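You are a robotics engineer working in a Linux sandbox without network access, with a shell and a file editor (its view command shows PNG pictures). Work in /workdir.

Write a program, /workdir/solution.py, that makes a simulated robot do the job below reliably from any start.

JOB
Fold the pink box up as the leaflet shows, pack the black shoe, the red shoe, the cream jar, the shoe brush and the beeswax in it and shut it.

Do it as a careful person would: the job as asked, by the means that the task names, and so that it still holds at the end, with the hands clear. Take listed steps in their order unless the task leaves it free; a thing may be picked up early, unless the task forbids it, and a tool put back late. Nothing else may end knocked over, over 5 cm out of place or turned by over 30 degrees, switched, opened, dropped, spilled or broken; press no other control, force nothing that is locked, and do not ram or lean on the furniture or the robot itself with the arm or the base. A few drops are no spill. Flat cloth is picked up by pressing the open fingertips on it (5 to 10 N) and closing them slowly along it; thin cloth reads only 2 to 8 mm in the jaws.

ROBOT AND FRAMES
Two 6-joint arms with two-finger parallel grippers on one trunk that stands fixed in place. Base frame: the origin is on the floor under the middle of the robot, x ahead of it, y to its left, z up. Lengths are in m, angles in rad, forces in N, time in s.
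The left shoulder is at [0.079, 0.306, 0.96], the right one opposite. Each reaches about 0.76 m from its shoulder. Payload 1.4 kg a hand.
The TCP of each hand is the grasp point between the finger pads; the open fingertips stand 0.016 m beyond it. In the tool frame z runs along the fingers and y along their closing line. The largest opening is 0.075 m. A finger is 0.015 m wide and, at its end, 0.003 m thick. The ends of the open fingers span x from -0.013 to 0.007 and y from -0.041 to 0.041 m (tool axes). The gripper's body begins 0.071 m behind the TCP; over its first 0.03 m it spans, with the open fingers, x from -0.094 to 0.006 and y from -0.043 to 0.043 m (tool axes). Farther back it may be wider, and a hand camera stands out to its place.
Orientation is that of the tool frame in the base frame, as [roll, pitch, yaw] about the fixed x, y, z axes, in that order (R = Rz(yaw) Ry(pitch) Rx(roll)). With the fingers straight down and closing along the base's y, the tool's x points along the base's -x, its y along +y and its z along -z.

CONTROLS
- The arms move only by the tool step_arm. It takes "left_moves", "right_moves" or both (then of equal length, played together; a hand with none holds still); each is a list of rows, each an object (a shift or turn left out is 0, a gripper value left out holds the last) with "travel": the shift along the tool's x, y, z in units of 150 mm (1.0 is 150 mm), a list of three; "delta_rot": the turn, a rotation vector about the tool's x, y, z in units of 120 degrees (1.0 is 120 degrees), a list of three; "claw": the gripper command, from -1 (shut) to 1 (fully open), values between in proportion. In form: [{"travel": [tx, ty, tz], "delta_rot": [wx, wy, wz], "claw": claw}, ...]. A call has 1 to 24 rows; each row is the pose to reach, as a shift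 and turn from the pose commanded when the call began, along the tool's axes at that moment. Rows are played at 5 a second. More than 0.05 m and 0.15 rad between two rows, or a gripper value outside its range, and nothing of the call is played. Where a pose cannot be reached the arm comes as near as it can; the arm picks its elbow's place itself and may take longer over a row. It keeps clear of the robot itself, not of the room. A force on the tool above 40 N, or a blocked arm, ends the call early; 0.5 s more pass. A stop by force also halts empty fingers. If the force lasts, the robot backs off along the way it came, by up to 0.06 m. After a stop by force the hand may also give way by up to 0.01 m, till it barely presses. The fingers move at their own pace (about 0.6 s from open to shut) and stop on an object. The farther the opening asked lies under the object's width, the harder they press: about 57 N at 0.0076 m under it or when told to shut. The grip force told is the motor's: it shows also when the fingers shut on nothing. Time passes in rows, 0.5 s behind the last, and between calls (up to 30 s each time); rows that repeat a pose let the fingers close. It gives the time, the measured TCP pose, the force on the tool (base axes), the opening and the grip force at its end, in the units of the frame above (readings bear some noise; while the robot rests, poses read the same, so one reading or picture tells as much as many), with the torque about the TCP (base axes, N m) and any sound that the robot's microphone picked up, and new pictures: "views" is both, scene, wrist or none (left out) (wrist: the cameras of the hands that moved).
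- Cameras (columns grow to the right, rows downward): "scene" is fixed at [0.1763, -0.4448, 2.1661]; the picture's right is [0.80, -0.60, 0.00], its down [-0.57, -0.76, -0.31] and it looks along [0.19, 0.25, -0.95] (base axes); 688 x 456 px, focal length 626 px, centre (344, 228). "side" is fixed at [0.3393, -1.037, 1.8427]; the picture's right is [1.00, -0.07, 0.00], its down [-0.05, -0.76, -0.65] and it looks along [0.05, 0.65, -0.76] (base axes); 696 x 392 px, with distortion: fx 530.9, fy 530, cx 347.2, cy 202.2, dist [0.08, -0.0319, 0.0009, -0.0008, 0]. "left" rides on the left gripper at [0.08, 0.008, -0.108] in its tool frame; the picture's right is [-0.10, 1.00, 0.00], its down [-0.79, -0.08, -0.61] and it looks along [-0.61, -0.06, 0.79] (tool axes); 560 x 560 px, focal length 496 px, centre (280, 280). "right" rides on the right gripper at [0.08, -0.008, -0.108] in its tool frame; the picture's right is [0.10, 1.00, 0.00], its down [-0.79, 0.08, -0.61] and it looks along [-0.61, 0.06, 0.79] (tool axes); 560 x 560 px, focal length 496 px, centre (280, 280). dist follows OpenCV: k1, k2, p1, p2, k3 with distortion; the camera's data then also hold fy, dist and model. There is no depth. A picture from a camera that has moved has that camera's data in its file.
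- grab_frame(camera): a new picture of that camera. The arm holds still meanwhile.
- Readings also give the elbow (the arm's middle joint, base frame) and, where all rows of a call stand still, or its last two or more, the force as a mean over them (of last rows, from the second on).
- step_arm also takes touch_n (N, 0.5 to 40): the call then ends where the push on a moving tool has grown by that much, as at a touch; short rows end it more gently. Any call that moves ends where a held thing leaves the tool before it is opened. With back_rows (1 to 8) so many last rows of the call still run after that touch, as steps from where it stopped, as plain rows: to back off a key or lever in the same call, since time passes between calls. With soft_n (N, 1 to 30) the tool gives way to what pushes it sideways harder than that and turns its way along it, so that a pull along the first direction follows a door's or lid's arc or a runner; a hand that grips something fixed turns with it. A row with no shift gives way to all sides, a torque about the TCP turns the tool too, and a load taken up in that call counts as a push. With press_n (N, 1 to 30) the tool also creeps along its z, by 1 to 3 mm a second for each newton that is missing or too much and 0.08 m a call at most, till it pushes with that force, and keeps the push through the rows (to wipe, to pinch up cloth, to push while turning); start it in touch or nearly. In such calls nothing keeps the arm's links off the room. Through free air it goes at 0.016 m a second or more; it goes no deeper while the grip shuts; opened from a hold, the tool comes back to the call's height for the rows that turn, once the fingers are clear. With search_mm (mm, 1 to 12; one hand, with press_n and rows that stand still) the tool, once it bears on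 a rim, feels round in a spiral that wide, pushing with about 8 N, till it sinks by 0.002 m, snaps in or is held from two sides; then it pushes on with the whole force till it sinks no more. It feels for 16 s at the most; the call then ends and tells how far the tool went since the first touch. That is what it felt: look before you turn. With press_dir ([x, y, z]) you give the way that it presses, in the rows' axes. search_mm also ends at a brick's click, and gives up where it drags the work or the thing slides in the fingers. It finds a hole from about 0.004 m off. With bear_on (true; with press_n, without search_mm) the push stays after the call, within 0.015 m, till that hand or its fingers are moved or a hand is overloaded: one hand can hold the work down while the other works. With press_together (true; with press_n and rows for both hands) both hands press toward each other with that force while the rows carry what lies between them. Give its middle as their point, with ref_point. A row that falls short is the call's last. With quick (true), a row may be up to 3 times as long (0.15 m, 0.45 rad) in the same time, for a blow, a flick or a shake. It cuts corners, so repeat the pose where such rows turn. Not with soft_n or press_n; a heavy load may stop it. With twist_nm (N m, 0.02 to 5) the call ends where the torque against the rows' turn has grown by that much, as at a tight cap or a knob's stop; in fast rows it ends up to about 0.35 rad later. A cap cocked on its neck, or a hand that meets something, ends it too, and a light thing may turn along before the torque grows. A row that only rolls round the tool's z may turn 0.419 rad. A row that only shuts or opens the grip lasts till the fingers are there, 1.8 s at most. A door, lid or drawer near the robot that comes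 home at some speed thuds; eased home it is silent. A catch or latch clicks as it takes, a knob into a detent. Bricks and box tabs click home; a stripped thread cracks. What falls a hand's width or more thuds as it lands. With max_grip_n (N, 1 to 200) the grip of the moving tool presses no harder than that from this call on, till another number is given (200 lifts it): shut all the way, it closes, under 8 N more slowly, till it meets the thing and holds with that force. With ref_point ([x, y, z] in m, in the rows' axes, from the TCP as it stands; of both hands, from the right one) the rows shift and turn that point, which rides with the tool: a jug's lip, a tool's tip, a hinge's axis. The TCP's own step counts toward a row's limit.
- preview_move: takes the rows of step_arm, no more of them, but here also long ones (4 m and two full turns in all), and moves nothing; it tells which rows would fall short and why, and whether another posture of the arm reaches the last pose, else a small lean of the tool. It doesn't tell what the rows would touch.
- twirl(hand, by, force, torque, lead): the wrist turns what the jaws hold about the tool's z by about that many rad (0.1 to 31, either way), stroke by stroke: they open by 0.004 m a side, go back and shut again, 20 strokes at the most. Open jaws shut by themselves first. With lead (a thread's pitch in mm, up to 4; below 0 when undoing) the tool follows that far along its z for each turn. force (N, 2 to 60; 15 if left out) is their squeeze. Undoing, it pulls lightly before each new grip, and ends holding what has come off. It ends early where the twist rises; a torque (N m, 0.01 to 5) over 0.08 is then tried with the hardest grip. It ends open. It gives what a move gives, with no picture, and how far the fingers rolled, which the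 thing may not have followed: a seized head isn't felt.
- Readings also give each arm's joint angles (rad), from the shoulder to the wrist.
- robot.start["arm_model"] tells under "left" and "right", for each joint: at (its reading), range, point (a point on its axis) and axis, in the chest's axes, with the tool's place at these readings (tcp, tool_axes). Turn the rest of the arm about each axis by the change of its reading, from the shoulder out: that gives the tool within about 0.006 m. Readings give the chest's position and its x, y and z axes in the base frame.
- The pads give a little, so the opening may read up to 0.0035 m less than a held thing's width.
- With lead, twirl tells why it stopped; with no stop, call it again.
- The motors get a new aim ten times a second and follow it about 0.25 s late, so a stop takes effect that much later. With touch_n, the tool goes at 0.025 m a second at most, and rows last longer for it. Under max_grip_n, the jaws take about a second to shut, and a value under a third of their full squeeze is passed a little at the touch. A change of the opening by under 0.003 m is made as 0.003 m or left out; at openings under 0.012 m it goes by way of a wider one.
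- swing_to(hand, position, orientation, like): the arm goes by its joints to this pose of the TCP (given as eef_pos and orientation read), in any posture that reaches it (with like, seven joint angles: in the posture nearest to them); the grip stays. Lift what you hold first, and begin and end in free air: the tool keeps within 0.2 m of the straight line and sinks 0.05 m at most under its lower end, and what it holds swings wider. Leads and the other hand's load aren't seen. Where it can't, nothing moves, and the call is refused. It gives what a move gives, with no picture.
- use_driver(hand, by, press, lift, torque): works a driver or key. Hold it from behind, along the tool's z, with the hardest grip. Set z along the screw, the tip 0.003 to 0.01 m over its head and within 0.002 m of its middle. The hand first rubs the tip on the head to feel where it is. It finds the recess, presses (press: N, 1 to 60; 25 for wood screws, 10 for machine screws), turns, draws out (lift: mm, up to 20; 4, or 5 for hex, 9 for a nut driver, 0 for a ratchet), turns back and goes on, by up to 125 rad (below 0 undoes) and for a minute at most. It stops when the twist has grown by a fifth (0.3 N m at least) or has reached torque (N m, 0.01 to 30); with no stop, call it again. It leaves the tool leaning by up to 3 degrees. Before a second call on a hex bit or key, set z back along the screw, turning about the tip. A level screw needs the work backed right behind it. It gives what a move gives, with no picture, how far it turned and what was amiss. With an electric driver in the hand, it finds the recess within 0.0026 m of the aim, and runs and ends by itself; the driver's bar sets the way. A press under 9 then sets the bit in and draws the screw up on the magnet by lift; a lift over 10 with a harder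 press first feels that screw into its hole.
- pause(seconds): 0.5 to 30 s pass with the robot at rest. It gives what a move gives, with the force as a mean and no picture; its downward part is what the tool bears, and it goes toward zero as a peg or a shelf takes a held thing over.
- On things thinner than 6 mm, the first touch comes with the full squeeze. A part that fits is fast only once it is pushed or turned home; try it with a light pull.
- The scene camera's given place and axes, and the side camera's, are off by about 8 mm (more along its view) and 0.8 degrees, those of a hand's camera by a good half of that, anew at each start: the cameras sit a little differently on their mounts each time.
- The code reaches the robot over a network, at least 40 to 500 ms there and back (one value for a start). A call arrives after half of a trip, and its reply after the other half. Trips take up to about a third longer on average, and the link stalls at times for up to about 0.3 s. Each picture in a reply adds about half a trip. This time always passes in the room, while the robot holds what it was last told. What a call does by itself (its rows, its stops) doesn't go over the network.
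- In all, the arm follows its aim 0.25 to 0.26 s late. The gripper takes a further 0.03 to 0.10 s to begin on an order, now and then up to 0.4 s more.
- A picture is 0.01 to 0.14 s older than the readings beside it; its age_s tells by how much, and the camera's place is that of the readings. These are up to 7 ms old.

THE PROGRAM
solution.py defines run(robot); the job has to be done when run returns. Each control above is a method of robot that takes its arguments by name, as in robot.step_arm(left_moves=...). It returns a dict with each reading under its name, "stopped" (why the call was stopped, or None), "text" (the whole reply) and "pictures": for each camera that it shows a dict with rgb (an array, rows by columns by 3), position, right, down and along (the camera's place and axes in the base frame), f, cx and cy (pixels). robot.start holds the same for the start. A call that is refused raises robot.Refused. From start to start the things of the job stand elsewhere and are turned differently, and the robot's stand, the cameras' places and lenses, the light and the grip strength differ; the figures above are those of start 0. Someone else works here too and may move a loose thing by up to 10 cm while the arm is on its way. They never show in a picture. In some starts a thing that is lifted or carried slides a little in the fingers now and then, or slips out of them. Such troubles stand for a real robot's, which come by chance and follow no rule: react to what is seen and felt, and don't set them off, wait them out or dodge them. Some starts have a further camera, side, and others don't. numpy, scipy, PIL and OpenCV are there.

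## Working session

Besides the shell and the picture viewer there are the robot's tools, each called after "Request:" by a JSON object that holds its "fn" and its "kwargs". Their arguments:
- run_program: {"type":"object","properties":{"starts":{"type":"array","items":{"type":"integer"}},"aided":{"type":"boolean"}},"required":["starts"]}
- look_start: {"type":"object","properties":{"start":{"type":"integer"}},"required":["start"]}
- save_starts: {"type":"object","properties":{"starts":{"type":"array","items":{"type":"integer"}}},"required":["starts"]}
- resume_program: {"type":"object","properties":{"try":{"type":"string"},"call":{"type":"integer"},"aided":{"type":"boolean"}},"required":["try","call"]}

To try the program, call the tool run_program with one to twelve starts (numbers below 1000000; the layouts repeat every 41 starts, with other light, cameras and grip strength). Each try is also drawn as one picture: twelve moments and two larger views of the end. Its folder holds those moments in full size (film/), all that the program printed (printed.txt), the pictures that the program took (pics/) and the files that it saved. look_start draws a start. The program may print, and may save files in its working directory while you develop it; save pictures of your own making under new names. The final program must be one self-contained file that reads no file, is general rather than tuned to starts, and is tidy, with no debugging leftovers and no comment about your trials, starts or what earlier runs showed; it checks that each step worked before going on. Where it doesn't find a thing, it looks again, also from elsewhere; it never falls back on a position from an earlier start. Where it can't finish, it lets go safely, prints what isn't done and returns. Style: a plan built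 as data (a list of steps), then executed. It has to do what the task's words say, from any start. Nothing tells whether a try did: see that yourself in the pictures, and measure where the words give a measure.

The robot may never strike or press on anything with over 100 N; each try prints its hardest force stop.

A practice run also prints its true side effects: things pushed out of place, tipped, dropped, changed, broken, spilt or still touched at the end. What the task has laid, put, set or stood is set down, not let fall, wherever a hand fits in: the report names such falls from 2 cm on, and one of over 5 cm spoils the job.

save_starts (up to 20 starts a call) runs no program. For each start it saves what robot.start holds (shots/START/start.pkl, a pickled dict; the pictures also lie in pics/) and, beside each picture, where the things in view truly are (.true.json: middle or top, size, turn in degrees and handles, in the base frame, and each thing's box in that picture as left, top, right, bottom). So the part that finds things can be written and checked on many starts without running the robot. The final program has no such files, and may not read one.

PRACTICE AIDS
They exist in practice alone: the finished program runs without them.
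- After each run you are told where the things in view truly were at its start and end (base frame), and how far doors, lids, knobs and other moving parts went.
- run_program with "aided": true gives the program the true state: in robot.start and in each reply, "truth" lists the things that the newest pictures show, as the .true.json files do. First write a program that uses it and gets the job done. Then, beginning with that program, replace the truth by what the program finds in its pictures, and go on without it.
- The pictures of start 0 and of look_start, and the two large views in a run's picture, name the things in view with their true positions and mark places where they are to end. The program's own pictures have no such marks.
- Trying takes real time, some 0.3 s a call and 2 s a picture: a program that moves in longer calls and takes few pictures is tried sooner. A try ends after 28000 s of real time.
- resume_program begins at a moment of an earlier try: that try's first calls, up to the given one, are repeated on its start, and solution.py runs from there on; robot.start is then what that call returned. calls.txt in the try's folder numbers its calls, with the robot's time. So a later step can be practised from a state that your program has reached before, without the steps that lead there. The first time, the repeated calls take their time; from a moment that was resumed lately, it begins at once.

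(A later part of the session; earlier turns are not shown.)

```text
truly, at the start (base frame, m): pink box middle [0.362, -0.087, 0.741], turned -24.0 degrees; black shoe middle [0.288, 0.218, 0.755], turned 88.0 degrees; pink box inside top [0.362, -0.085, 0.743], turned -24.0 degrees; red shoe middle [0.284, 0.311, 0.755], turned -113.0 degrees; cream jar middle [0.344, -0.341, 0.755], turned 71.0 degrees; shoe brush middle [0.398, -0.403, 0.753], turned 84.0 degrees; beeswax middle [0.474, -0.318, 0.751], turned 147.0 degrees; pink box left back ear middle [0.269, 0.053, 0.741], turned to 0.0 degrees (shut 90.0, open 0.0); pink box inner wall middle [0.305, -0.211, 0.741], turned to 0.0 degrees (shut 90.0, open 0.0); pink box wall top middle [0.315, -0.19, 0.741], turned to -0.0 degrees (shut 90.0, open 0.0); pink box front wall middle [0.324, -0.168, 0.741], turned to -0.0 degrees (shut 90.0, open 0.0); pink box left side middle [0.232, -0.028, 0.741], turned to 0.0 degrees (shut 90.0, open 0.0); pink box left lid wing middle [0.314, 0.129, 0.741], turned to 0.0 degrees (shut 90.0, open 0.0); pink box right front ear middle [0.453, -0.228, 0.741], turned to 0.0 degrees (shut 90.0, open 0.0); pink box back wall middle [0.399, -0.005, 0.741], turned to -0.0 degrees (shut 90.0, open 0.0); pink box left front ear middle [0.194, -0.111, 0.741], turned to 0.0 degrees (shut 90.0, open 0.0)
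truly, at the end (base frame, m): pink box middle [0.423, -0.08, 0.741], turned 152.0 degrees; black shoe middle [0.387, -0.034, 0.758], turned 64.0 degrees; pink box inside top [0.423, -0.082, 0.743], turned 152.0 degrees; red shoe middle [0.368, -0.088, 0.758], turned -119.0 degrees; cream jar middle [0.506, -0.1, 0.758], turned -12.0 degrees; shoe brush middle [0.46, -0.14, 0.756], turned 65.0 degrees; beeswax middle [0.46, -0.079, 0.754], turned -111.0 degrees; orange last forepart middle [0.326, -0.545, 0.767], turned -90.0 degrees; red last forepart middle [0.327, -0.63, 0.767], turned -90.0 degrees; green last forepart middle [0.326, -0.715, 0.767], turned -90.0 degrees; yellow last forepart middle [0.471, -0.63, 0.767], turned -90.0 degrees; blue last forepart middle [0.471, -0.715, 0.767], turned -90.0 degrees
truly, parts that move: pink box left back ear turns from 90 (shut) to 0 (open) degrees: 0 at the start, -38.4 to 150.6 on the way, 89.3 at the end; pink box inner wall turns from 90 (shut) to 0 (open) degrees: 0 at the start, -0.1 to 108.6 on the way, 102.5 at the end; pink box wall top turns from 90 (shut) to 0 (open) degrees: -0 at the start, -0.1 to 97.7 on the way, 76.3 at the end; pink box front wall turns from 90 (shut) to 0 (open) degrees: -0 at the start, -0.3 to 91.1 on the way, 89.5 at the end; pink box left side turns from 90 (shut) to 0 (open) degrees: 0 at the start, 0 to 150.3 on the way, 89.7 at the end; pink box left lid wing turns from 90 (shut) to 0 (open) degrees: 0 at the start, -0.5 to 150.3 on the way, 87.4 at the end; pink box right front ear turns from 90 (shut) to 0 (open) degrees: 0 at the start, -39.8 to 146.2 on the way, 89.5 at the end; pink box back wall turns from 90 (shut) to 0 (open) degrees: -0 at the start, -1.4 to 90.6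 on the way, 87.1 at the end
The box is folded, packed and shut.

start 285: the program ran to its end; ended at 1453 s after 816 calls; force stops 0; side effects: none; picture: runs/111_start285/film.png
truly, at the start (base frame, m): pink box middle [0.409, -0.137, 0.741], turned 31.0 degrees; black shoe middle [0.34, 0.236, 0.755], turned 102.0 degrees; pink box inside top [0.408, -0.136, 0.743], turned 31.0 degrees; red shoe middle [0.389, 0.316, 0.755], turned -93.0 degrees; cream jar middle [0.302, -0.414, 0.755], turned 113.0 degrees; shoe brush middle [0.509, -0.443, 0.753], turned 166.0 degrees; beeswax middle [0.27, -0.337, 0.751], turned -4.0 degrees; pink box left front ear middle [0.334, -0.288, 0.741], turned to 0.0 degrees (shut 90.0, open 0.0); pink box left side middle [0.287, -0.21, 0.741], turned to 0.0 degrees (shut 90.0, open 0.0); pink box lid middle [0.32, 0.013, 0.741], turned to -0.0 degrees (shut 90.0, open 0.0); pink box lid flap middle [0.279, 0.082, 0.741], turned to 0.0 degrees (shut 90.0, open 0.0); pink box left lid wing middle [0.205, -0.052, 0.741], turned to 0.0 degrees (shut 90.0, open 0.0); pink box wall top middle [0.467, -0.235, 0.741], turned to -0.0 degrees (shut 90.0, open 0.0); pink box front wall middle [0.455, -0.214, 0.741], turned to -0.0 degrees (shut 90.0, open 0.0); pink box inner wall middle [0.479, -0.255, 0.741], turned to 0.0 degrees (shut 90.0, open 0.0); pink box back wall middle [0.363, -0.06, 0.741], turned to -0.0 degrees (shut 90.0, open 0.0)
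truly, at the end (base frame, m): pink box middle [0.409, -0.075, 0.741], turned 150.0 degrees; black shoe middle [0.38, -0.032, 0.758], turned 58.0 degrees; pink box inside top [0.408, -0.077, 0.743], turned 150.0 degrees; red shoe middle [0.352, -0.081, 0.758], turned -121.0 degrees; cream jar middle [0.491, -0.098, 0.758], turned 111.0 degrees; shoe brush middle [0.452, -0.137, 0.756], turned -114.0 degrees; beeswax middle [0.45, -0.077, 0.754], turned 58.0 degrees; orange last forepart middle [0.326, -0.545, 0.767], turned -90.0 degrees; red last forepart middle [0.327, -0.63, 0.767], turned -90.0 degrees; green last forepart middle [0.326, -0.715, 0.767], turned -90.0 degrees; yellow last forepart middle [0.471, -0.63, 0.767], turned -90.0 degrees; blue last forepart middle [0.471, -0.715, 0.767], turned -90.0 degrees
truly, parts that move: pink box left front ear turns from 90 (shut) to 0 (open) degrees: 0 at the start, -39.4 to 152.5 on the way, 89.5 at the end; pink box left side turns from 90 (shut) to 0 (open) degrees: 0 at the start, 0 to 150.7 on the way, 90 at the end; pink box lid turns from 90 (shut) to 0 (open) degrees: -0 at the start, -2.2 to 95.9 on the way, 95.8 at the end; pink box lid flap turns from 90 (shut) to 0 (open) degrees: 0 at the start, 0 to 117.2 on the way, 83.7 at the end; pink box left lid wing turns from 90 (shut) to 0 (open) degrees: 0 at the start, 0 to 148.8 on the way, 87.4 at the end; pink box wall top turns from 90 (shut) to 0 (open) degrees: -0 at the start, -0.2 to 98.3 on the way, 76.7 at the end; pink box front wall turns from 90 (shut) to 0 (open) degrees: -0 at the start, -0.1 to 91.3 on the way, 89.5 at the end; pink box inner wall turns from 90 (shut) to 0 (open) degrees: 0 at the start, -0.1 to 108.4 on the way, 102 at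 the end
Setback: an arm cannot follow its way
Setback: the shoe brush is not where it was
The box is folded, packed and shut.

start 286: the program ran to its end; ended at 1633 s after 817 calls; force stops 0; side effects: none; picture: runs/111_start286/film.png
truly, at the start (base frame, m): pink box middle [0.511, 0.016, 0.741], turned -161.0 degrees; black shoe middle [0.368, 0.324, 0.755], turned -90.0 degrees; pink box inside top [0.512, 0.015, 0.743], turned -161.0 degrees; red shoe middle [0.557, 0.384, 0.755], turned -63.0 degrees; cream jar middle [0.445, -0.299, 0.755], turned -7.0 degrees; shoe brush middle [0.347, -0.242, 0.753], turned -147.0 degrees; beeswax middle [0.586, -0.348, 0.751], turned 137.0 degrees; pink box right back ear middle [0.406, -0.114, 0.741], turned to 0.0 degrees (shut 90.0, open 0.0); pink box right lid wing middle [0.444, -0.194, 0.741], turned to 0.0 degrees (shut 90.0, open 0.0); pink box right side middle [0.377, -0.03, 0.741], turned to 0.0 degrees (shut 90.0, open 0.0); pink box right front ear middle [0.347, 0.056, 0.741], turned to 0.0 degrees (shut 90.0, open 0.0); pink box back wall middle [0.541, -0.069, 0.741], turned to -0.0 degrees (shut 90.0, open 0.0); pink box lid middle [0.568, -0.148, 0.741], turned to 0.0 degrees (shut 90.0, open 0.0); orange last forepart middle [0.426, -0.395, 0.767], turned -90.0 degrees; pink box inner wall middle [0.466, 0.146, 0.741], turned to 0.0 degrees (shut 90.0, open 0.0); pink box wall top middle [0.474, 0.124, 0.741], turned to -0.0 degrees (shut 90.0, open 0.0)
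truly, at the end (base frame, m): pink box middle [0.439, 0.128, 0.741], turned 36.0 degrees; black shoe middle [0.488, 0.133, 0.758], turned 127.0 degrees; pink box inside top [0.438, 0.13, 0.743], turned 36.0 degrees; red shoe middle [0.454, 0.178, 0.758], turned 124.0 degrees; cream jar middle [0.38, 0.057, 0.758], turned -107.0 degrees; shoe brush middle [0.363, 0.121, 0.756], turned 127.0 degrees; beeswax middle [0.419, 0.087, 0.754], turned -54.0 degrees; green last forepart middle [0.426, -0.565, 0.767], turned -90.0 degrees; red last forepart middle [0.427, -0.48, 0.767], turned -90.0 degrees; orange last forepart middle [0.426, -0.395, 0.767], turned -90.0 degrees; blue last forepart middle [0.571, -0.565, 0.767], turned -90.0 degrees; yellow last forepart middle [0.571, -0.48, 0.767], turned -90.0 degrees
truly, parts that move: pink box right back ear turns from 90 (shut) to 0 (open) degrees: 0 at the start, -33.8 to 152.9 on the way, 89.3 at the end; pink box right lid wing turns from 90 (shut) to 0 (open) degrees: 0 at the start, -0.1 to 149.3 on the way, 87.4 at the end; pink box right side turns from 90 (shut) to 0 (open) degrees: 0 at the start, 0 to 149.2 on the way, 88.5 at the end; pink box right front ear turns from 90 (shut) to 0 (open) degrees: 0 at the start, -33.2 to 152.7 on the way, 89.5 at the end; pink box back wall turns from 90 (shut) to 0 (open) degrees: -0 at the start, -2 to 90.6 on the way, 87.1 at the end; pink box lid turns from 90 (shut) to 0 (open) degrees: 0 at the start, -2 to 95.8 on the way, 95.8 at the end; pink box inner wall turns from 90 (shut) to 0 (open) degrees: 0 at the start, -0.4 to 111.2 on the way, 101.7 at the end; pink box wall top turns from 90 (shut) to 0 (open) degrees: -0 at the start, -0.7 to 98.2 on the way,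 77.1 at the end
The box is folded, packed and shut.
```

```bash
cd /workdir; cat v/alldry.txt | cut -c1-90 | grep -v "is folded" ; for s in 264 277 278; do echo "=== $s"; awk '/STAGE 9/{f=1} f{print} /Setback/{if(f)exit}' runs/111_start$s/log.txt | grep -v "see \|CHECKP" | sed -E 's/ (SL|SR|FL|FR|BL|BR|WL|WR|FW)[0-9]+//g' | cut -c1-150 | awk '/DO lid/{g=1} g' | head -64; done
```

```text
=== 264
== DO lid score 15 at [411.5  87.1  30.3] Sweep l{} FrontPinch r{} Sweep l{} Sweep l{} Shoehorn r{sense1, along0, pitch-20}
  check ['right', 'left'] True [3.4 0. ]
  805 hold miss [ 1.8 -0.   1.3] P [ 0.1  0.1 -0.5] g8.6/54 WT80 IW101 FLAP67
  check ['left', 'right'] True [0.9 0.2]
  813 hooked miss [ 1.5 -0.6 -0.7] P [-0.1 -0.8 -4.9] g49.9/0 WT80 IW101 BW91 LID12 FLAP67
  817 36 miss [-3.9  4.7  0.2] P [-0.3 -0.5 -2.3] g49.9/0 WT79 IW100 BW91 LID54 FLAP67
  818 29 miss [-6.1  7.  -6.3] P [ 0.3 -1.6 -4.3] g49.9/0 WT79 IW100 BW91 LID62 FLAP67
  lid felt (np.float64(27.443788341074686), np.float64(42.75297547375539)) mis 2.4 WT80 IW100 BW90 LID62 FLAP70 407 86 z741 yaw30 t0
  823 ('A', 24, '2.4 3.5') miss [-0.7  0.9 -0.1] P [ 0.3 -1.2 -4. ] g49.9/0 WT79 IW100 BW91 LID63 FLAP67
  823    B tip [53.4 49. ] P [ 0.   0.1 -0.1] g59.7/0 WT79 IW100 BW91 LID63 FLAP67
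  824 ('A', 24, '1.3 4.6') miss [-0.9  0.2 -0.6] P [ 0.1 -0.9 -4.3] g49.9/0 WT79 IW100 BW91 LID64 FLAP67
  824    B tip [53.5 49.5] P [-0.   0.  -0.2] g59.7/0 WT79 IW100 BW91 LID64 FLAP67
  825 ('A', 24, '0.6 5.5') miss [-1.   0.  -1.1] P [-0.2 -0.7 -4.5] g49.9/0 WT79 IW100 BW91 LID65 FLAP67
  825    B tip [ 1.7 54. ] P [ 0.3 -0.2  0.8] g59.7/0 WT79 IW100 BW91 LID65 FLAP67
  826 ('A', 24, '0.9 7.3') miss [-1.1 -0.2 -1.2] P [ 0.2 -1.6 -6.2] g49.9/0 WT79 IW100 BW91 LID64 FLAP75
  826    B tip [-3.2 51.5] P [-2.2  0.2  0.5] g59.4/0 WT79 IW100 BW91 LID64 FLAP75
  827 ('A', 23, '2.2 8.3') miss [-1.2  0.  -0.8] P [ 0.7 -2.5 -7.8] g49.9/0 WT79 IW100 BW91 LID64 FLAP87
  827    B tip [-8.7 48.1] P [-3.  -0.3  1.1] g59.4/0 WT79 IW100 BW91 LID64 FLAP87
  828 ('A', 23, '2.5 9.3') miss [-1.1  0.2 -0.8] P [ 0.7 -2.5 -8.8] g49.9/0 WT79 IW100 BW91 LID64 FLAP87
  828    B tip [-8.6 47.9] P [-3.  -0.3  1.1] g59.4/0 WT79 IW100 BW91 LID64 FLAP87
  829 ('A', 23, '2.7 10.4') miss [-1.1  0.5 -1. ] P [ 0.8 -2.9 -9.8] g49.9/0 WT79 IW100 BW91 LID64 FLAP87
  829    B tip [-8.7 47.8] P [-2.9 -0.3  1.2] g59.4/0 WT79 IW100 BW91 LID64 FLAP87
  830 ('A', 23, '3.0 11.6') miss [-1.   0.5 -1. ] P [  1.   -3.4 -11. ] g49.9/0 WT79 IW100 BW91 LID64 FLAP87
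  830    B tip [-8.7 47.8] P [-2.9 -0.3  1.2] g59.4/0 WT79 IW100 BW91 LID64 FLAP87
  831 ('A', 23, '3.3 12.9') miss [-1.   0.7 -1.1] P [  1.1  -3.7 -12.3] g49.9/0 WT79 IW100 BW91 LID64 FLAP87
  831    B tip [-8.8 47.8] P [-2.9 -0.3  1.2] g59.4/0 WT79 IW100 BW91 LID64 FLAP87
  832 ('A', 21, '4.3 14.7') miss [-0.9  0.7 -0.7] P [  1.3  -4.5 -14.3] g49.9/0 WT79 IW100 BW91 LID66 FLAP96
  832    B tip [-12.9  42.8] P [-3.1 -0.7  2. ] g59.4/0 WT79 IW100 BW91 LID66 FLAP96
  833 ('A', 21, '4.5 16.6') miss [-0.9  0.8 -1. ] P [  1.5  -5.1 -16. ] g49.9/0 WT79 IW100 BW91 LID66 FLAP97
  833    B tip [-12.9  42.3] P [-3.  -0.7  2.1] g59.4/0 WT79 IW100 BW91 LID66 FLAP97
  834 ('A', 21, '4.4 18.6') miss [-0.8  1.2 -1.5] P [  1.7  -5.6 -17.7] g49.9/0 WT79 IW100 BW91 LID66 FLAP97
  834    B tip [-12.8  42.1] P [-3.  -0.8  2.2] g59.2/0 WT79 IW100 BW91 LID66 FLAP97
  835 ('A', 21, '4.6 20.6') miss [-1.1  1.3 -1.8] P [  1.8  -6.1 -19.5] g49.9/0 WT79 IW100 BW91 LID66 FLAP97
  835    B tip [-12.6  41.9] P [-3.  -0.8  2.3] g59.2/0 WT79 IW100 BW91 LID66 FLAP97
  836 ('A', 21, '4.5 20.7') miss [-1.1  1.2 -1.8] P [  1.8  -6.1 -19.6] g49.9/0 WT79 IW100 BW91 LID66 FLAP97
  836    B tip [-12.5  41.8] P [-3.  -0.9  2.3] g59.2/0 WT79 IW100 BW91 LID66 FLAP97
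  837 ('A', 17, '6.1 20.7') miss [-1.1  1.2 -0.8] P [  2.2  -6.6 -20.5] g49.9/0 WT79 IW100 BW91 LID69 FLAP99
  837    B tip [-13.1  35.4] P [-3.1 -0.6  2.2] g59.4/0 WT79 IW100 BW91 LID69 FLAP99
  838 ('A', 17, '6.1 20.7') miss [-1.1  1.1 -0.8] P [  2.1  -6.6 -20.4] g49.9/0 WT79 IW100 BW91 LID69 FLAP99
  838    B tip [-13.1  35.4] P [-3.1 -0.7  2.2] g59.2/0 WT79 IW100 BW91 LID69 FLAP99
  839 ('A', 17, '6.0 20.7') miss [-1.1  1.  -0.8] P [  2.1  -6.5 -20.4] g49.9/0 WT79 IW100 BW91 LID69 FLAP100
  839    B tip [-13.   35.2] P [-3.1 -0.7  2.2] g59.2/0 WT79 IW100 BW91 LID69 FLAP100
  840 ('A', 17, '5.9 20.7') miss [-1.   0.9 -0.8] P [  2.1  -6.5 -20.3] g49.9/0 WT79 IW100 BW91 LID69 FLAP100
  840    B tip [-13.1  35.1] P [-3.1 -0.7  2.3] g59.2/0 WT79 IW100 BW91 LID69 FLAP100
  841 ('A', 17, '5.8 20.7') miss [-1.   0.8 -0.8] P [  2.   -6.4 -20.2] g49.9/0 WT79 IW100 BW91 LID69 FLAP100
  841    B tip [-13.  35.] P [-3.1 -0.7  2.4] g59.2/0 WT79 IW100 BW91 LID69 FLAP100
  842 ('out', False) miss [-1.3 -3.5 -8.5] P [ -1.8  -0.4 -11.2] g49.8/0 WT79 IW100 BW87 LID84 FLAP56
  845 home miss [ 0.1 -4.7  2.6] P [ -0.7   0.4 -14. ] g49.9/0 WT79 IW100 BW91 LID85 FLAP41
  848 eased miss [-0.7 -1.   1.1] P [ 0.2  0.1 -0.7] g49.9/0 WT79 IW100 BW84 LID75 FLAP54
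  lid covers 0.78
Setback: the lid has come open again
=== 277
== DO lid score 16 at [299.1 -44.7   0.3] Sweep l{} FrontPinch r{} Sweep l{} Sweep l{} Shoehorn r{sense1, along0, pitch0}
  check ['right', 'left'] True [3.8 0.4]
  811 hold miss [0.1 0.8 0.7] P [-0.  -0.2 -0.2] g8.6/56 WT76 IW104 FLAP68
  check ['left', 'right'] True [1.1 0.2]
  819 hooked miss [ 0.2  0.6 -3.7] P [ 0.  -0.6 -3.4] g50.0/0 WT76 IW104 BW91 LID12 FLAP67
  823 36 miss [-1.   5.5 -1.3] P [ 0.  -0.7 -1.9] g50.0/0 WT76 IW103 BW91 LID55 FLAP67
  824 29 miss [-1.7  7.8 -5.2] P [ 0.1 -2.3 -4.7] g50.0/0 WT76 IW103 BW91 LID59 FLAP67
  lid felt (np.float64(29.87116516813056), np.float64(44.07671518718122)) mis 0.4 WT80 IW100 BW90 LID60 FLAP69 312 -40 z741 yaw0 t0
  829 ('A', 24, '1.9 3.5') miss [-2.   1.6 -0.7] P [ 0.8 -1.8 -4.2] g50.0/0 WT76 IW103 BW91 LID64 FLAP67
  829    B tip [55.  47.1] P [-0.5 -0.1 -0.9] g59.9/0 WT76 IW103 BW91 LID64 FLAP67
  830 ('A', 24, '1.3 4.3') miss [-2.5  1.5 -1.1] P [ 0.7 -1.6 -4.6] g50.0/0 WT76 IW103 BW91 LID64 FLAP67
  830    B tip [55.  47.1] P [-0.5 -0.1 -0.9] g59.9/0 WT76 IW103 BW91 LID64 FLAP67
  835 ('A', 24, '0.1 5.3') miss [-3.5  0.9 -1.8] P [ 0.6 -1.2 -4.8] g50.0/0 WT76 IW103 BW91 LID65 FLAP68
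  835    B tip [ 2.9 57.5] P [-0.3 -0.1 -0.5] g59.9/0 WT76 IW103 BW91 LID65 FLAP68
  836 ('A', 24, '0.0 6.8') miss [-3.6  0.7 -2. ] P [ 0.7 -2.1 -6.1] g50.0/0 WT76 IW103 BW91 LID65 FLAP84
  836    B tip [-3.8 52.1] P [-1.1 -0.1  1.7] g59.7/0 WT76 IW103 BW91 LID65 FLAP84
  837 ('A', 23, '1.5 7.4') miss [-3.7  0.5 -1.1] P [ 0.9 -3.3 -7.3] g50.0/0 WT76 IW103 BW91 LID64 FLAP94
  837    B tip [-9.2 51.2] P [-2.8 -0.4  1.1] g59.7/0 WT76 IW103 BW91 LID64 FLAP94
  838 ('A', 21, '3.0 8.4') miss [-3.6  1.  -0.5] P [ 1.1 -4.2 -9. ] g50.0/0 WT76 IW103 BW91 LID64 FLAP103
  838    B tip [-14.1  47.8] P [-2.7 -0.2  1.8] g59.7/0 WT76 IW103 BW91 LID64 FLAP103
  839 ('A', 21, '3.4 9.7') miss [-3.7  0.9 -0.4] P [  1.2  -4.2 -10.4] g50.0/0 WT76 IW103 BW91 LID64 FLAP104
  839    B tip [-14.2  47.9] P [-2.7 -0.2  1.8] g59.7/0 WT76 IW103 BW91 LID64 FLAP104
  840 ('A', 21, '4.0 11.3') miss [-4.   0.7 -0.3] P [  1.3  -4.7 -12. ] g50.0/0 WT76 IW103 BW91 LID64 FLAP104
  840    B tip [-14.2  47.9] P [-2.7 -0.2  1.8] g59.7/0 WT76 IW103 BW91 LID64 FLAP104
  841 ('A', 21, '4.3 13.0') miss [-4.   0.6 -0.3] P [  1.5  -5.4 -13.7] g50.0/0 WT76 IW103 BW91 LID64 FLAP104
  841    B tip [-14.2  47.9] P [-2.7 -0.2  1.8] g59.7/0 WT76 IW103 BW91 LID64 FLAP104
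  842 ('A', 21, '4.3 15.0') miss [-4.   0.4 -0.6] P [  1.7  -6.1 -15.4] g50.0/0 WT76 IW103 BW91 LID64 FLAP104
  842    B tip [-14.2  47.9] P [-2.7 -0.2  1.8] g59.7/0 WT76 IW103 BW91 LID64 FLAP104
  843 ('A', 17, '4.9 16.9') miss [-4.5  0.2 -0.5] P [  1.9  -6.8 -17.5] g50.0/0 WT76 IW103 BW91 LID68 FLAP105
  843    B tip [-13.8  39.6] P [-2.4 -0.3  2.8] g59.7/0 WT76 IW103 BW91 LID68 FLAP105
  844 ('A', 17, '5.1 19.1') miss [-4.7  0.1 -0.6] P [  2.   -7.5 -19.5] g50.0/0 WT76 IW103 BW91 LID68 FLAP105
  844    B tip [-13.7  39.7] P [-2.5 -0.3  2.6] g59.7/0 WT76 IW103 BW91 LID68 FLAP105
  845 ('A', 17, '5.2 20.7') miss [-5.   0.2 -0.9] P [  2.1  -8.  -21.1] g50.0/0 WT76 IW103 BW91 LID68 FLAP105
  845    B tip [-13.5  39.5] P [-2.6 -0.3  2.7] g59.7/0 WT76 IW103 BW91 LID68 FLAP105
  846 ('A', 17, '5.2 20.7') miss [-5.1  0.2 -0.9] P [  2.1  -8.  -21.1] g50.0/0 WT76 IW103 BW91 LID68 FLAP105
  846    B tip [-13.5  39.4] P [-2.5 -0.3  2.8] g59.7/0 WT76 IW103 BW91 LID68 FLAP105
  847 ('A', 17, '5.2 20.7') miss [-5.1  0.1 -0.9] P [  2.1  -8.  -21. ] g50.0/0 WT76 IW103 BW91 LID68 FLAP105
  847    B tip [-13.4  39.5] P [-2.5 -0.3  2.7] g59.7/0 WT76 IW103 BW91 LID68 FLAP105
  848 ('out', False) miss [-5.1 -1.3 -4.1] P [  1.4  -5.1 -17.7] g50.0/0 WT76 IW102 BW91 LID74 FLAP91
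  lid felt (np.float64(23.89213194961104), np.float64(38.97745518685287)) mis 1.5 WT80 IW100 BW90 LID66 FLAP69 312 -42 z741 yaw-1 t0
  853 ('A', 24, '1.1 3.5') miss [-3.4  0.7 -0.9] P [ 0.7 -1.2 -3.7] g50.0/0 WT76 IW102 BW90 LID66 FLAP68
  853    B tip [52.2 46. ] P [0.5 0.  1. ] g59.9/0 WT76 IW102 BW90 LID66 FLAP68
  858 ('A', 24, '-0.8 4.3') miss [-3.4  0.7 -2. ] P [ 0.4 -0.5 -3.5] g50.0/0 WT76 IW102 BW90 LID67 FLAP68
  858    B tip [ 3.8 57.1] P [-0.5 -0.4 -0.4] g59.9/0 WT76 IW102 BW90 LID67 FLAP68
  859 ('A', 24, '-2.0 5.8') miss [-4.9 -0.8 -2.3] P [ 0.4 -1.1 -4.2] g50.0/0 WT76 IW102 BW90 LID67 FLAP78
  859    B tip [-1.6 54.2] P [-2.9 -0.3 -0.5] g59.7/0 WT76 IW102 BW90 LID67 FLAP78
  860 ('A', 23, '-0.3 6.4') miss [-4.8 -0.6 -1.5] P [ 0.7 -2.4 -5.5] g50.0/0 WT76 IW102 BW90 LID66 FLAP91
  860    B tip [-8.3 51.8] P [-3.5 -0.3  0.1] g59.7/0 WT76 IW102 BW90 LID66 FLAP91
  861 ('A', 21, '1.7 6.7') miss [-4.8 -0.3 -0.6] P [ 1.  -3.3 -6.7] g50.0/0 WT76 IW102 BW90 LID66 FLAP104
  861    B tip [-14.6  50. ] P [-3.6 -0.4  0.7] g59.7/0 WT76 IW102 BW90 LID66 FLAP104
  862 ('A', 17, '3.5 7.5') miss [-4.8  0.3 -0.1] P [ 1.2 -4.2 -8.3] g50.0/0 WT76 IW102 BW90 LID69 FLAP106
  862    B tip [-15.   43.3] P [-3.3 -0.5  0.8] g59.7/0 WT76 IW102 BW90 LID69 FLAP106
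  863 ('A', 17, '3.6 9.1') miss [-5.  -0.1 -0.1] P [ 1.2 -4.2 -9.7] g50.0/0 WT76 IW102 BW90 LID69 FLAP106
  863    B tip [-15.   42.7] P [-3.1 -0.5  1.2] g59.7/0 WT76 IW102 BW90 LID69 FLAP106
  864 ('A', 17, '3.7 10.7') miss [-5.  -0.1 -0.3] P [  1.3  -4.3 -11.2] g50.0/0 WT76 IW102 BW90 LID69 FLAP106
  864    B tip [-15.   42.6] P [-3.  -0.5  1.3] g59.7/0 WT76 IW102 BW90 LID69 FLAP106
  865 ('A', 17, '3.8 12.4') miss [-5.  -0.2 -0.5] P [  1.5  -4.9 -12.7] g50.0/0 WT76 IW102 BW90 LID69 FLAP106
  865    B tip [-15.   42.6] P [-3.  -0.5  1.3] g59.7/0 WT76 IW102 BW90 LID69 FLAP106
  866 ('A', 17, '4.1 14.1') miss [-5.2 -0.6 -0.4] P [  1.7  -5.5 -14.3] g50.0/0 WT76 IW102 BW90 LID69 FLAP106
  866    B tip [-15.   42.5] P [-3.  -0.5  1.4] g59.7/0 WT76 IW102 BW90 LID69 FLAP106
  867 ('out', False) miss [-5.3 -1.9 -6. ] P [ 0.5 -1.3 -9. ] g50.0/0 WT76 IW102 BW89 LID81 FLAP62
  870 home miss [-2.9 -1.   2. ] P [  1.5  -0.5 -13.9] g50.0/0 WT76 IW102 BW91 LID84 FLAP43
  873 eased miss [-1.5  2.9  2.3] P [ 0.3 -0.4 -1.2] g50.0/0 WT76 IW102 BW86 LID74 FLAP54
  lid covers 0.87
=== 278
== DO lid score 13 at [405.3 -68.1 150.3] Sweep r{} FrontPinch l{} Sweep r{} Sweep r{} Shoehorn l{sense-1, along0, pitch-10}
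  check ['left', 'right'] True [6.3 0.3]
  766 hold miss [0.3 0.7 1.4] P [ 0.5 -0.5 -1.2] g8.6/52 WT77 IW103 FLAP68
  check ['right', 'left'] True [0.5 0. ]
  774 hooked miss [ 1.3  0.8 -0.8] P [ 0.2  0.5 -4.9] g49.6/0 WT77 IW103 BW91 LID12 FLAP68
  778 36 miss [-4.1 -5.2 -0.8] P [ 0.1  0.5 -2. ] g49.6/0 WT77 IW102 BW91 LID55 FLAP68
  779 29 miss [-5.3 -6.9 -7. ] P [ 0.2  1.2 -3.6] g49.6/0 WT77 IW102 BW91 LID65 FLAP68
  lid felt (np.float64(24.60869127331918), np.float64(42.10127127216272)) mis 3.9 WT80 IW100 BW90 LID65 FLAP68 397 -73 z741 yaw150 t0
  784 ('A', 24, '0.9 3.5') miss [-0.4 -0.4 -0.8] P [ 0.2  0.6 -3.2] g49.6/0 WT77 IW102 BW91 LID65 FLAP68
  784    B tip [53.5 47.8] P [-0.1 -0.  -0. ] g59.7/0 WT77 IW102 BW91 LID65 FLAP68
  785 ('A', 24, '0.5 4.2') miss [-0.6 -0.6 -1.2] P [ 0.   0.3 -3.6] g49.6/0 WT77 IW102 BW91 LID65 FLAP68
  785    B tip [ 1.3 54.3] P [0.4 0.2 0.8] g59.7/0 WT77 IW102 BW91 LID65 FLAP68
  786 ('A', 24, '0.7 6.0') miss [-1.8  0.6 -1.2] P [ 0.6  1.3 -5.1] g49.6/0 WT77 IW102 BW91 LID65 FLAP77
  786    B tip [-3.4 52. ] P [-2.1  0.2  0.6] g59.5/0 WT77 IW102 BW91 LID65 FLAP77
  787 ('A', 23, '2.1 6.9') miss [-1.8  0.4 -0.7] P [ 1.2  2.3 -6.7] g49.6/0 WT77 IW102 BW91 LID64 FLAP86
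  787    B tip [-7.9 49.5] P [-3.2  0.3  0.7] g59.3/0 WT77 IW102 BW91 LID64 FLAP86
  788 ('A', 23, '2.5 7.8') miss [-1.8  0.2 -0.6] P [ 1.3  2.4 -7.7] g49.6/0 WT77 IW102 BW91 LID64 FLAP87
  788    B tip [-8.  49.4] P [-3.2  0.3  0.7] g59.3/0 WT77 IW102 BW91 LID64 FLAP87
  789 ('A', 23, '2.7 8.9') miss [-1.6  0.  -0.7] P [ 1.4  2.6 -8.9] g49.6/0 WT77 IW102 BW91 LID64 FLAP87
  789    B tip [-8.1 49.4] P [-3.2  0.3  0.7] g59.3/0 WT77 IW102 BW91 LID64 FLAP87
  790 ('A', 23, '3.0 10.2') miss [-1.6  0.2 -0.6] P [  1.4   2.8 -10. ] g49.6/0 WT77 IW102 BW91 LID64 FLAP87
  790    B tip [-8.2 49.4] P [-3.1  0.3  0.8] g59.3/0 WT77 IW102 BW91 LID64 FLAP87
  791 ('A', 23, '3.1 11.5') miss [-1.5  0.2 -0.7] P [  1.4   3.1 -11.1] g49.6/0 WT77 IW102 BW91 LID64 FLAP87
  791    B tip [-8.2 49.3] P [-3.1  0.3  0.8] g59.3/0 WT77 IW102 BW91 LID64 FLAP87
  792 ('A', 21, '5.0 13.2') miss [-1.6 -0.2 -0.1] P [  2.2   4.3 -13.7] g49.6/0 WT77 IW102 BW91 LID66 FLAP98
  792    B tip [-13.5  44.2] P [-3.   0.6  1.7] g59.3/0 WT77 IW102 BW91 LID66 FLAP98
  793 ('A', 21, '5.4 15.4') miss [-1.6 -0.2 -0.2] P [  2.3   4.8 -15.7] g49.6/0 WT77 IW102 BW91 LID66 FLAP98
  793    B tip [-13.5  44.2] P [-3.   0.6  1.7] g59.3/0 WT77 IW102 BW91 LID66 FLAP98
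  794 ('A', 21, '5.1 17.8') miss [-1.5  0.  -0.6] P [  2.3   5.1 -17.5] g49.6/0 WT77 IW102 BW91 LID66 FLAP98
  794    B tip [-13.4  44.1] P [-3.1  0.5  1.7] g59.3/0 WT77 IW102 BW91 LID66 FLAP98
  795 ('A', 21, '5.2 20.1') miss [-1.4  0.1 -0.9] P [  2.6   5.7 -19.5] g49.6/0 WT77 IW102 BW91 LID66 FLAP98
  795    B tip [-13.1  43.7] P [-3.1  0.6  1.8] g59.3/0 WT77 IW102 BW91 LID66 FLAP98
  796 ('A', 21, '5.4 20.7') miss [-1.6 -0.  -1. ] P [  2.9   6.1 -20.3] g49.6/0 WT77 IW102 BW91 LID66 FLAP98
  796    B tip [-12.7  43.7] P [-3.2  0.6  1.8] g59.3/0 WT77 IW102 BW91 LID66 FLAP98
  797 ('A', 17, '4.5 20.7') miss [-1.3  0.4 -1.2] P [  2.5   5.6 -19.6] g49.6/0 WT77 IW102 BW91 LID70 FLAP101
  797    B tip [-12.9  33.4] P [-2.6  1.1  2.9] g59.3/0 WT77 IW102 BW91 LID70 FLAP101
  798 ('A', 17, '4.5 20.7') miss [-1.3  0.4 -1.3] P [  2.6   5.7 -19.6] g49.6/0 WT77 IW102 BW91 LID70 FLAP101
  798    B tip [-12.9  33.5] P [-2.6  1.1  2.9] g59.3/0 WT77 IW102 BW91 LID70 FLAP101
  799 ('A', 17, '4.4 20.7') miss [-1.3  0.5 -1.2] P [  2.4   5.5 -19.5] g49.6/0 WT77 IW102 BW91 LID70 FLAP101
  799    B tip [-12.9  33.3] P [-2.6  1.1  2.9] g59.3/0 WT77 IW102 BW91 LID70 FLAP101
  800 ('A', 17, '4.2 20.7') miss [-1.3  0.6 -1.3] P [  2.4   5.4 -19.4] g49.6/0 WT77 IW102 BW91 LID70 FLAP102
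  800    B tip [-13.   33.2] P [-2.5  1.1  3. ] g59.3/0 WT77 IW102 BW91 LID70 FLAP102
  801 ('A', 17, '4.2 20.7') miss [-1.3  0.6 -1.3] P [  2.4   5.4 -19.4] g49.6/0 WT77 IW102 BW91 LID71 FLAP102
  801    B tip [-13.  33.] P [-2.6  1.1  3.1] g59.3/0 WT77 IW102 BW91 LID71 FLAP102
  802 ('out', False) miss [-1.3  3.9 -8.1] P [ -1.5  -0.2 -10.7] g49.4/0 WT77 IW102 BW88 LID84 FLAP56
  805 home miss [0.1 4.5 3. ] P [ -0.1  -0.5 -14.3] g49.4/0 WT77 IW102 BW91 LID84 FLAP42
  808 eased miss [-0.4  0.   1.9] P [ 0.2  0.  -1.1] g49.6/0 WT77 IW102 BW84 LID74 FLAP55
  lid covers 0.87
Setback: the lid has come open again
```

```bash
cd /workdir && cat src/j_shut.py
```

```text
# ---------------------------------------------------------------- shutting the lid

class Sweep(Way):
    """The fingers' slanted edges raise the lid and hook over its rim; then their tips press it down."""

    WALL, LID, TORQUE, GAP = 41.1, 128.1, 240.0, 50.0
    RAMP, HOOK = np.array([-24.0, 0, -8]), np.array([-45.0, 0, -31])

    def __init__(self, angles, phase):
        self.frame, self.rest, self.phase = crease_frame(angles, "back wall"), angles["back wall"] + angles["lid"], phase
        self.reach, self.misfelt = 54.0, 1.5

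    def at(self, spot, x, z, lean, force):
        return Pose(self.frame @ shift(x, 0, z) @ ry(lean) @ rz(180) @ DOWN @ shift(*-spot), self.GAP,
                    self.frame[:3, :3] @ (force[0], 0, force[1]), spot)

    def behind(self, angle):
        """The lid and the back wall rise as one."""
        radius, spot = self.WALL + self.LID + 1, self.RAMP + (self.HOOK - self.RAMP) * np.clip((angle - 72) / 24, 0, 1)
        need = self.TORQUE / radius * np.clip((angle - self.rest) / 25, 0, 1)
        return self.at(spot, radius * cos(angle), radius * sin(angle), np.clip(95 - angle, 0, 45), (-need * sin(angle), need * cos(angle)))

    def hooked(self, slope):
        """Pushing down the lid keeps the box from sliding."""
        need, along = self.TORQUE / self.LID, np.interp(slope, (50, 75), (2, 5))
        force = along * cos(slope) - need * sin(slope), -along * sin(slope) - need * cos(slope)
        return self.at(self.HOOK, -(self.LID + 1) * cos(slope), self.WALL + (self.LID + 1) * sin(slope), np.interp(slope, (38, 56), (-12, 0)), force)

    def on_lid(self, slope, lean=45, back=-0.3, down=4.5):
        slope += self.misfelt * min(slope / 8, 1)
        off = CARD / 2 + FINGER_END * abs(sin(lean - slope))
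        x, z = off * sin(slope) - self.reach * cos(slope), self.WALL + self.reach * sin(slope) + off * cos(slope)
        return self.at(np.array([0, 0, TIP]), x, z, lean, (back, -down))

    def feel_lid(self, lean=45):
        """The lid's slope, and how far along it the fingertips stand. They sink in a little as they press."""
        x, _, z = apply(inverse(self.frame) @ self.arm.tool(), (0, 0, TIP)) - (0, 0, self.WALL)
        off = CARD / 2 + FINGER_END * abs(sin(lean - bearing(-x, z))) - 0.19 * length(self.arm.push())
        return bearing(-x, z) - bearing(np.hypot(x, z), off) - self.misfelt, np.hypot(x, z)

    def outline(self):
        start = self.behind(self.rest - 10)
        return [[Pose(shift(z=60) @ start.tool, self.GAP), start, self.behind(70), self.behind(98), self.hooked(78)],
                [self.hooked(56), self.hooked(36), self.on_lid(30, -12), self.on_lid(27, 15), self.on_lid(0, 0, 0, 13)],
                [self.on_lid(25), self.on_lid(7, 45, -4.5, 12)]][self.phase]


class Shoehorn(Finger):
    """The back of a finger folds the lid's flap in by its edge, and guides that down behind the front wall."""

    STAGES = ((24, 2, 56, 0.5), (24, -5, 54, 2.6), (23, -11, 52, 3.5), (21, -16, 50, 3.9))      # the lid's slope, x, z, push
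    DESCENT = ((17, -16, 43, 3.9), (13, -15, 38, 3.7), (9, -14, 38, 3.2))
    BACK = 2.7

    def tip(self, x, z, push=0.0):
        return self.at(x + self.BACK, z, 20, 60.0, (-push, 0), inner=True)

    def holds_flap(self):
        """Whether the finger is behind the front wall with the flap against it."""
        return -25 < self.place()[0] < -7.5 and self.push()[0] < -1.8

    def outline(self):
        return [self.tip(32, 95), self.tip(22, 57), self.tip(*self.STAGES[-1][1:]), self.tip(*self.DESCENT[1][1:])]


def shut_ways(angles, _):
    walls, frame = surface(angles, family("back wall") + FRONT), crease_frame(angles, "front wall")
    horns = [Shoehorn(frame, sense, pitch) for sense in (1, -1) for pitch in (-30, -20, -10, 0, 10, 20)]
    helps = (Ways(front_pinches(-100, -70, 70, 100), surface({**angles, "back wall": 90, "lid": 12}, FRONT)), None,
             Ways(horns, surface({**angles, "back wall": 90, "lid": 77}, FRONT + ["lid", "lid flap"])))
    return [(Ways([Sweep(angles, phase)], walls), help) for phase, help in enumerate(helps)]


def lower_lid(cell, sweep, pinch):
    """Bring the lid up and over till its flap hangs just above the front wall."""
    arm, (top, start) = sweep.arm, sweep.outline()[:2]
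    arm.move(top, top, top.toward(start, 0.5))
    arm.settle(1.5)
    arm.move(start, step=12)
    arm.move(*[sweep.behind(angle) for angle in np.linspace(sweep.rest - 6, 98, 18)], sweep.hooked(80), step=10)
    show("hooked", sweep)
    expect(arm.push()[2] < -1.8, "the fingers did not hook over the lid's rim")
    cell.world.set_angle("back wall", 90, 1)
    cell.world.set_angle("lid", 12, 3)
    let_go(pinch)
    park(cell, pinch.arm.hand)
    arm.move(*[sweep.hooked(slope) for slope in (74, 68, 62, 56, 52, 48, 44, 40, 36)], step=6)
    show(36, sweep)
    arm.move(*[sweep.on_lid(*stage) for stage in ((33, -12), (32, -12), (31, 0), (30, 15), (29, 30), (28, 45))], step=6)
    show(29, sweep)
    cell.world.set_angle("lid", 62, 3)


def lead_lid(cell, sweep, horn, slope, x, z, push, within=2.0):
    """Bring the lid to a slope, with the force that this turns out to take, and the other hand to a place.

    While that pushes, the lid is not eased: the box would slide.
    """
    for _ in range(5):
        down = sweep.press + 0.7 * push
        cell.move({sweep.arm: [sweep.on_lid(slope, 45, -0.3 - max(0.75 * push, 0.38 * down - 1), down)],
                   horn.arm: [horn.tip(x, z, push)]}, step=4, turn=3)
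        off = sweep.feel_lid()[0] - slope
        show(("A", slope, "%.1f %.1f" % (off, down)), sweep); show("   B", horn)  #D
        off = max(off, 0) if push else off
        sweep.press = np.clip(sweep.press + np.clip(0.45 * off, -3, 3), -2, 18)
        if abs(off) < within:
            return True
    return False


def feel_front(horn):
    """How far the front wall stands out from where it is thought to be."""
    horn.arm.move(horn.tip(28, 57), horn.tip(28, 32, 0.1), step=12)
    horn.arm.settle()
    for x in range(20, -11, -3):
        horn.arm.move(horn.tip(x, 32, 0.1), step=4)
        show(("front", x), horn)
        if horn.push()[0] < -1.2:
            break
    return horn.place()[0] - horn.BACK - CARD / 2


def see_lid(cell, sweep, horn):
    """Let both hands follow the box, which may have slid, and learn by how much the lid's slope is misfelt."""
    world, before, view = cell.world, cell.world.box(), cell.look(horn.arm.hand)
    world.set_angle("lid", 180 - world.angle("back wall") - sweep.feel_lid()[0], 3)
    world.doubt_box(2, 0.7)
    trial = copy.deepcopy(world)
    seen = trial.see_box(view) > 0.7
    if not seen:
        trial = copy.deepcopy(world)
        trial.set_angle("back wall", 87, 2)
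        trial.set_angle("lid", world.angle("lid") + 5, 6)
        trial.set_box(trial.box(trial.search_box(view, 32, 6, grain=4)), 6, 2)
        seen = trial.see_box(view, wider=(30, 20)) > 0.6
    if seen:
        world.state, world.covariance = trial.state, trial.covariance
    else:
        world.set_box(before @ shift(y=-feel_front(horn)), 3, 1)
    for way in (sweep, horn):
        way.follow(before, world.box())
    if seen:
        slope = 180 - world.angle("back wall") - world.angle("lid")
        sweep.misfelt = np.clip(sweep.misfelt + sweep.feel_lid()[0] - slope, -1, 5)


def steer_flap_in(cell, sweep, horn):
    """One hand presses the lid down while the other holds its flap in. Tells whether that has gone inside."""
    sweep.reach, sweep.press = sweep.feel_lid()[1], 3.5
    lead_lid(cell, sweep, horn, 24, 22, 57, 0, within=1.5)
    horn.arm.settle()
    for stage in horn.STAGES:
        lead_lid(cell, sweep, horn, *stage)
    for more in (1, 2):
        if horn.place()[0] > -10:
            lead_lid(cell, sweep, horn, *np.add(horn.STAGES[-1], (0, 0, 0, more)))
    inside = all(horn.holds_flap() and lead_lid(cell, sweep, horn, *stage, within=3.5) for stage in horn.DESCENT[:-1])
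    if inside:      # the lid goes on down only as far as the finger lets it
        lead_lid(cell, sweep, horn, *horn.DESCENT[-1])
    x, z = horn.place()
    horn.arm.move(horn.tip(x - horn.BACK, z, 1.5), horn.tip(x + 2, max(z, 52)), horn.tip(32, 75), step=5)
    show(("out", inside), sweep)
    return inside


def press_home(sweep):
    """Press the lid right down and ease off. Tells whether it stays down."""
    arm = sweep.arm
    arm.move(sweep.on_lid(4, 20, 0, 12), sweep.on_lid(0, 0, 0, 13), sweep.on_lid(0, 0, 0, 13), step=4)
    show("home", sweep)
    arm.cell.call("pause", seconds=5)
    arm.move(sweep.on_lid(0, 0, 0, 0.1), sweep.on_lid(16, 0, 0, 0.1), step=3)
    arm.cell.call("pause", seconds=3)
    show("eased", sweep)
    return arm.push()[2] > -1.5


def tuck_flap(cell, sweep, horn):
    """The lid would spring open if it were let go, so it stays under the fingers till its flap is in and holds it."""
    for _ in range(4):
        with contextlib.suppress(Stuck, cell.robot.Refused):
            travel(horn.arm, horn.outline()[0])
            see_lid(cell, sweep, horn)
            print("  lid felt", sweep.feel_lid(), "mis %.1f" % sweep.misfelt, believed(cell.world), truebox())  #D
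            if steer_flap_in(cell, sweep, horn) or sweep.feel_lid()[0] < 12:
                park(cell, horn.arm.hand)
                if press_home(sweep):
                    break
        sweep.arm.astray = horn.arm.astray = 0.0
        sweep.arm.move(sweep.on_lid(26, 45, -2, 3), step=4)
        if sweep.feel_lid()[0] < 16:
            break
    sweep.arm.move(Pose(shift(z=50) @ sweep.arm.goal.tool), step=8)


def shut_lid(cell, _, sweep, pinch, *later):
    world, before, horn = cell.world, cell.world.box(), later[-1]
    take_places(cell, sweep, pinch)
    horn.follow(before, world.box())
    try:
        lower_lid(cell, sweep, pinch)
        tuck_flap(cell, sweep, horn)
        for crease, angle in (("back wall", 88), ("lid", 93), ("lid flap", 86)):
            world.set_angle(crease, angle, 1.5)
        park(cell)
        view = cell.look("scene")
        find_box(world, view)
        print("  lid covers %.2f" % world.card_share(view, "lid"))  #D
        expect(world.card_share(view, "lid") > 0.95, "the lid has come open again")
    except (Stuck, cell.robot.Refused):
        world.set_angle("back wall", 50, 12)
        world.set_angle("lid", 0.6 * world.angle("lid"), 20)
        raise
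```

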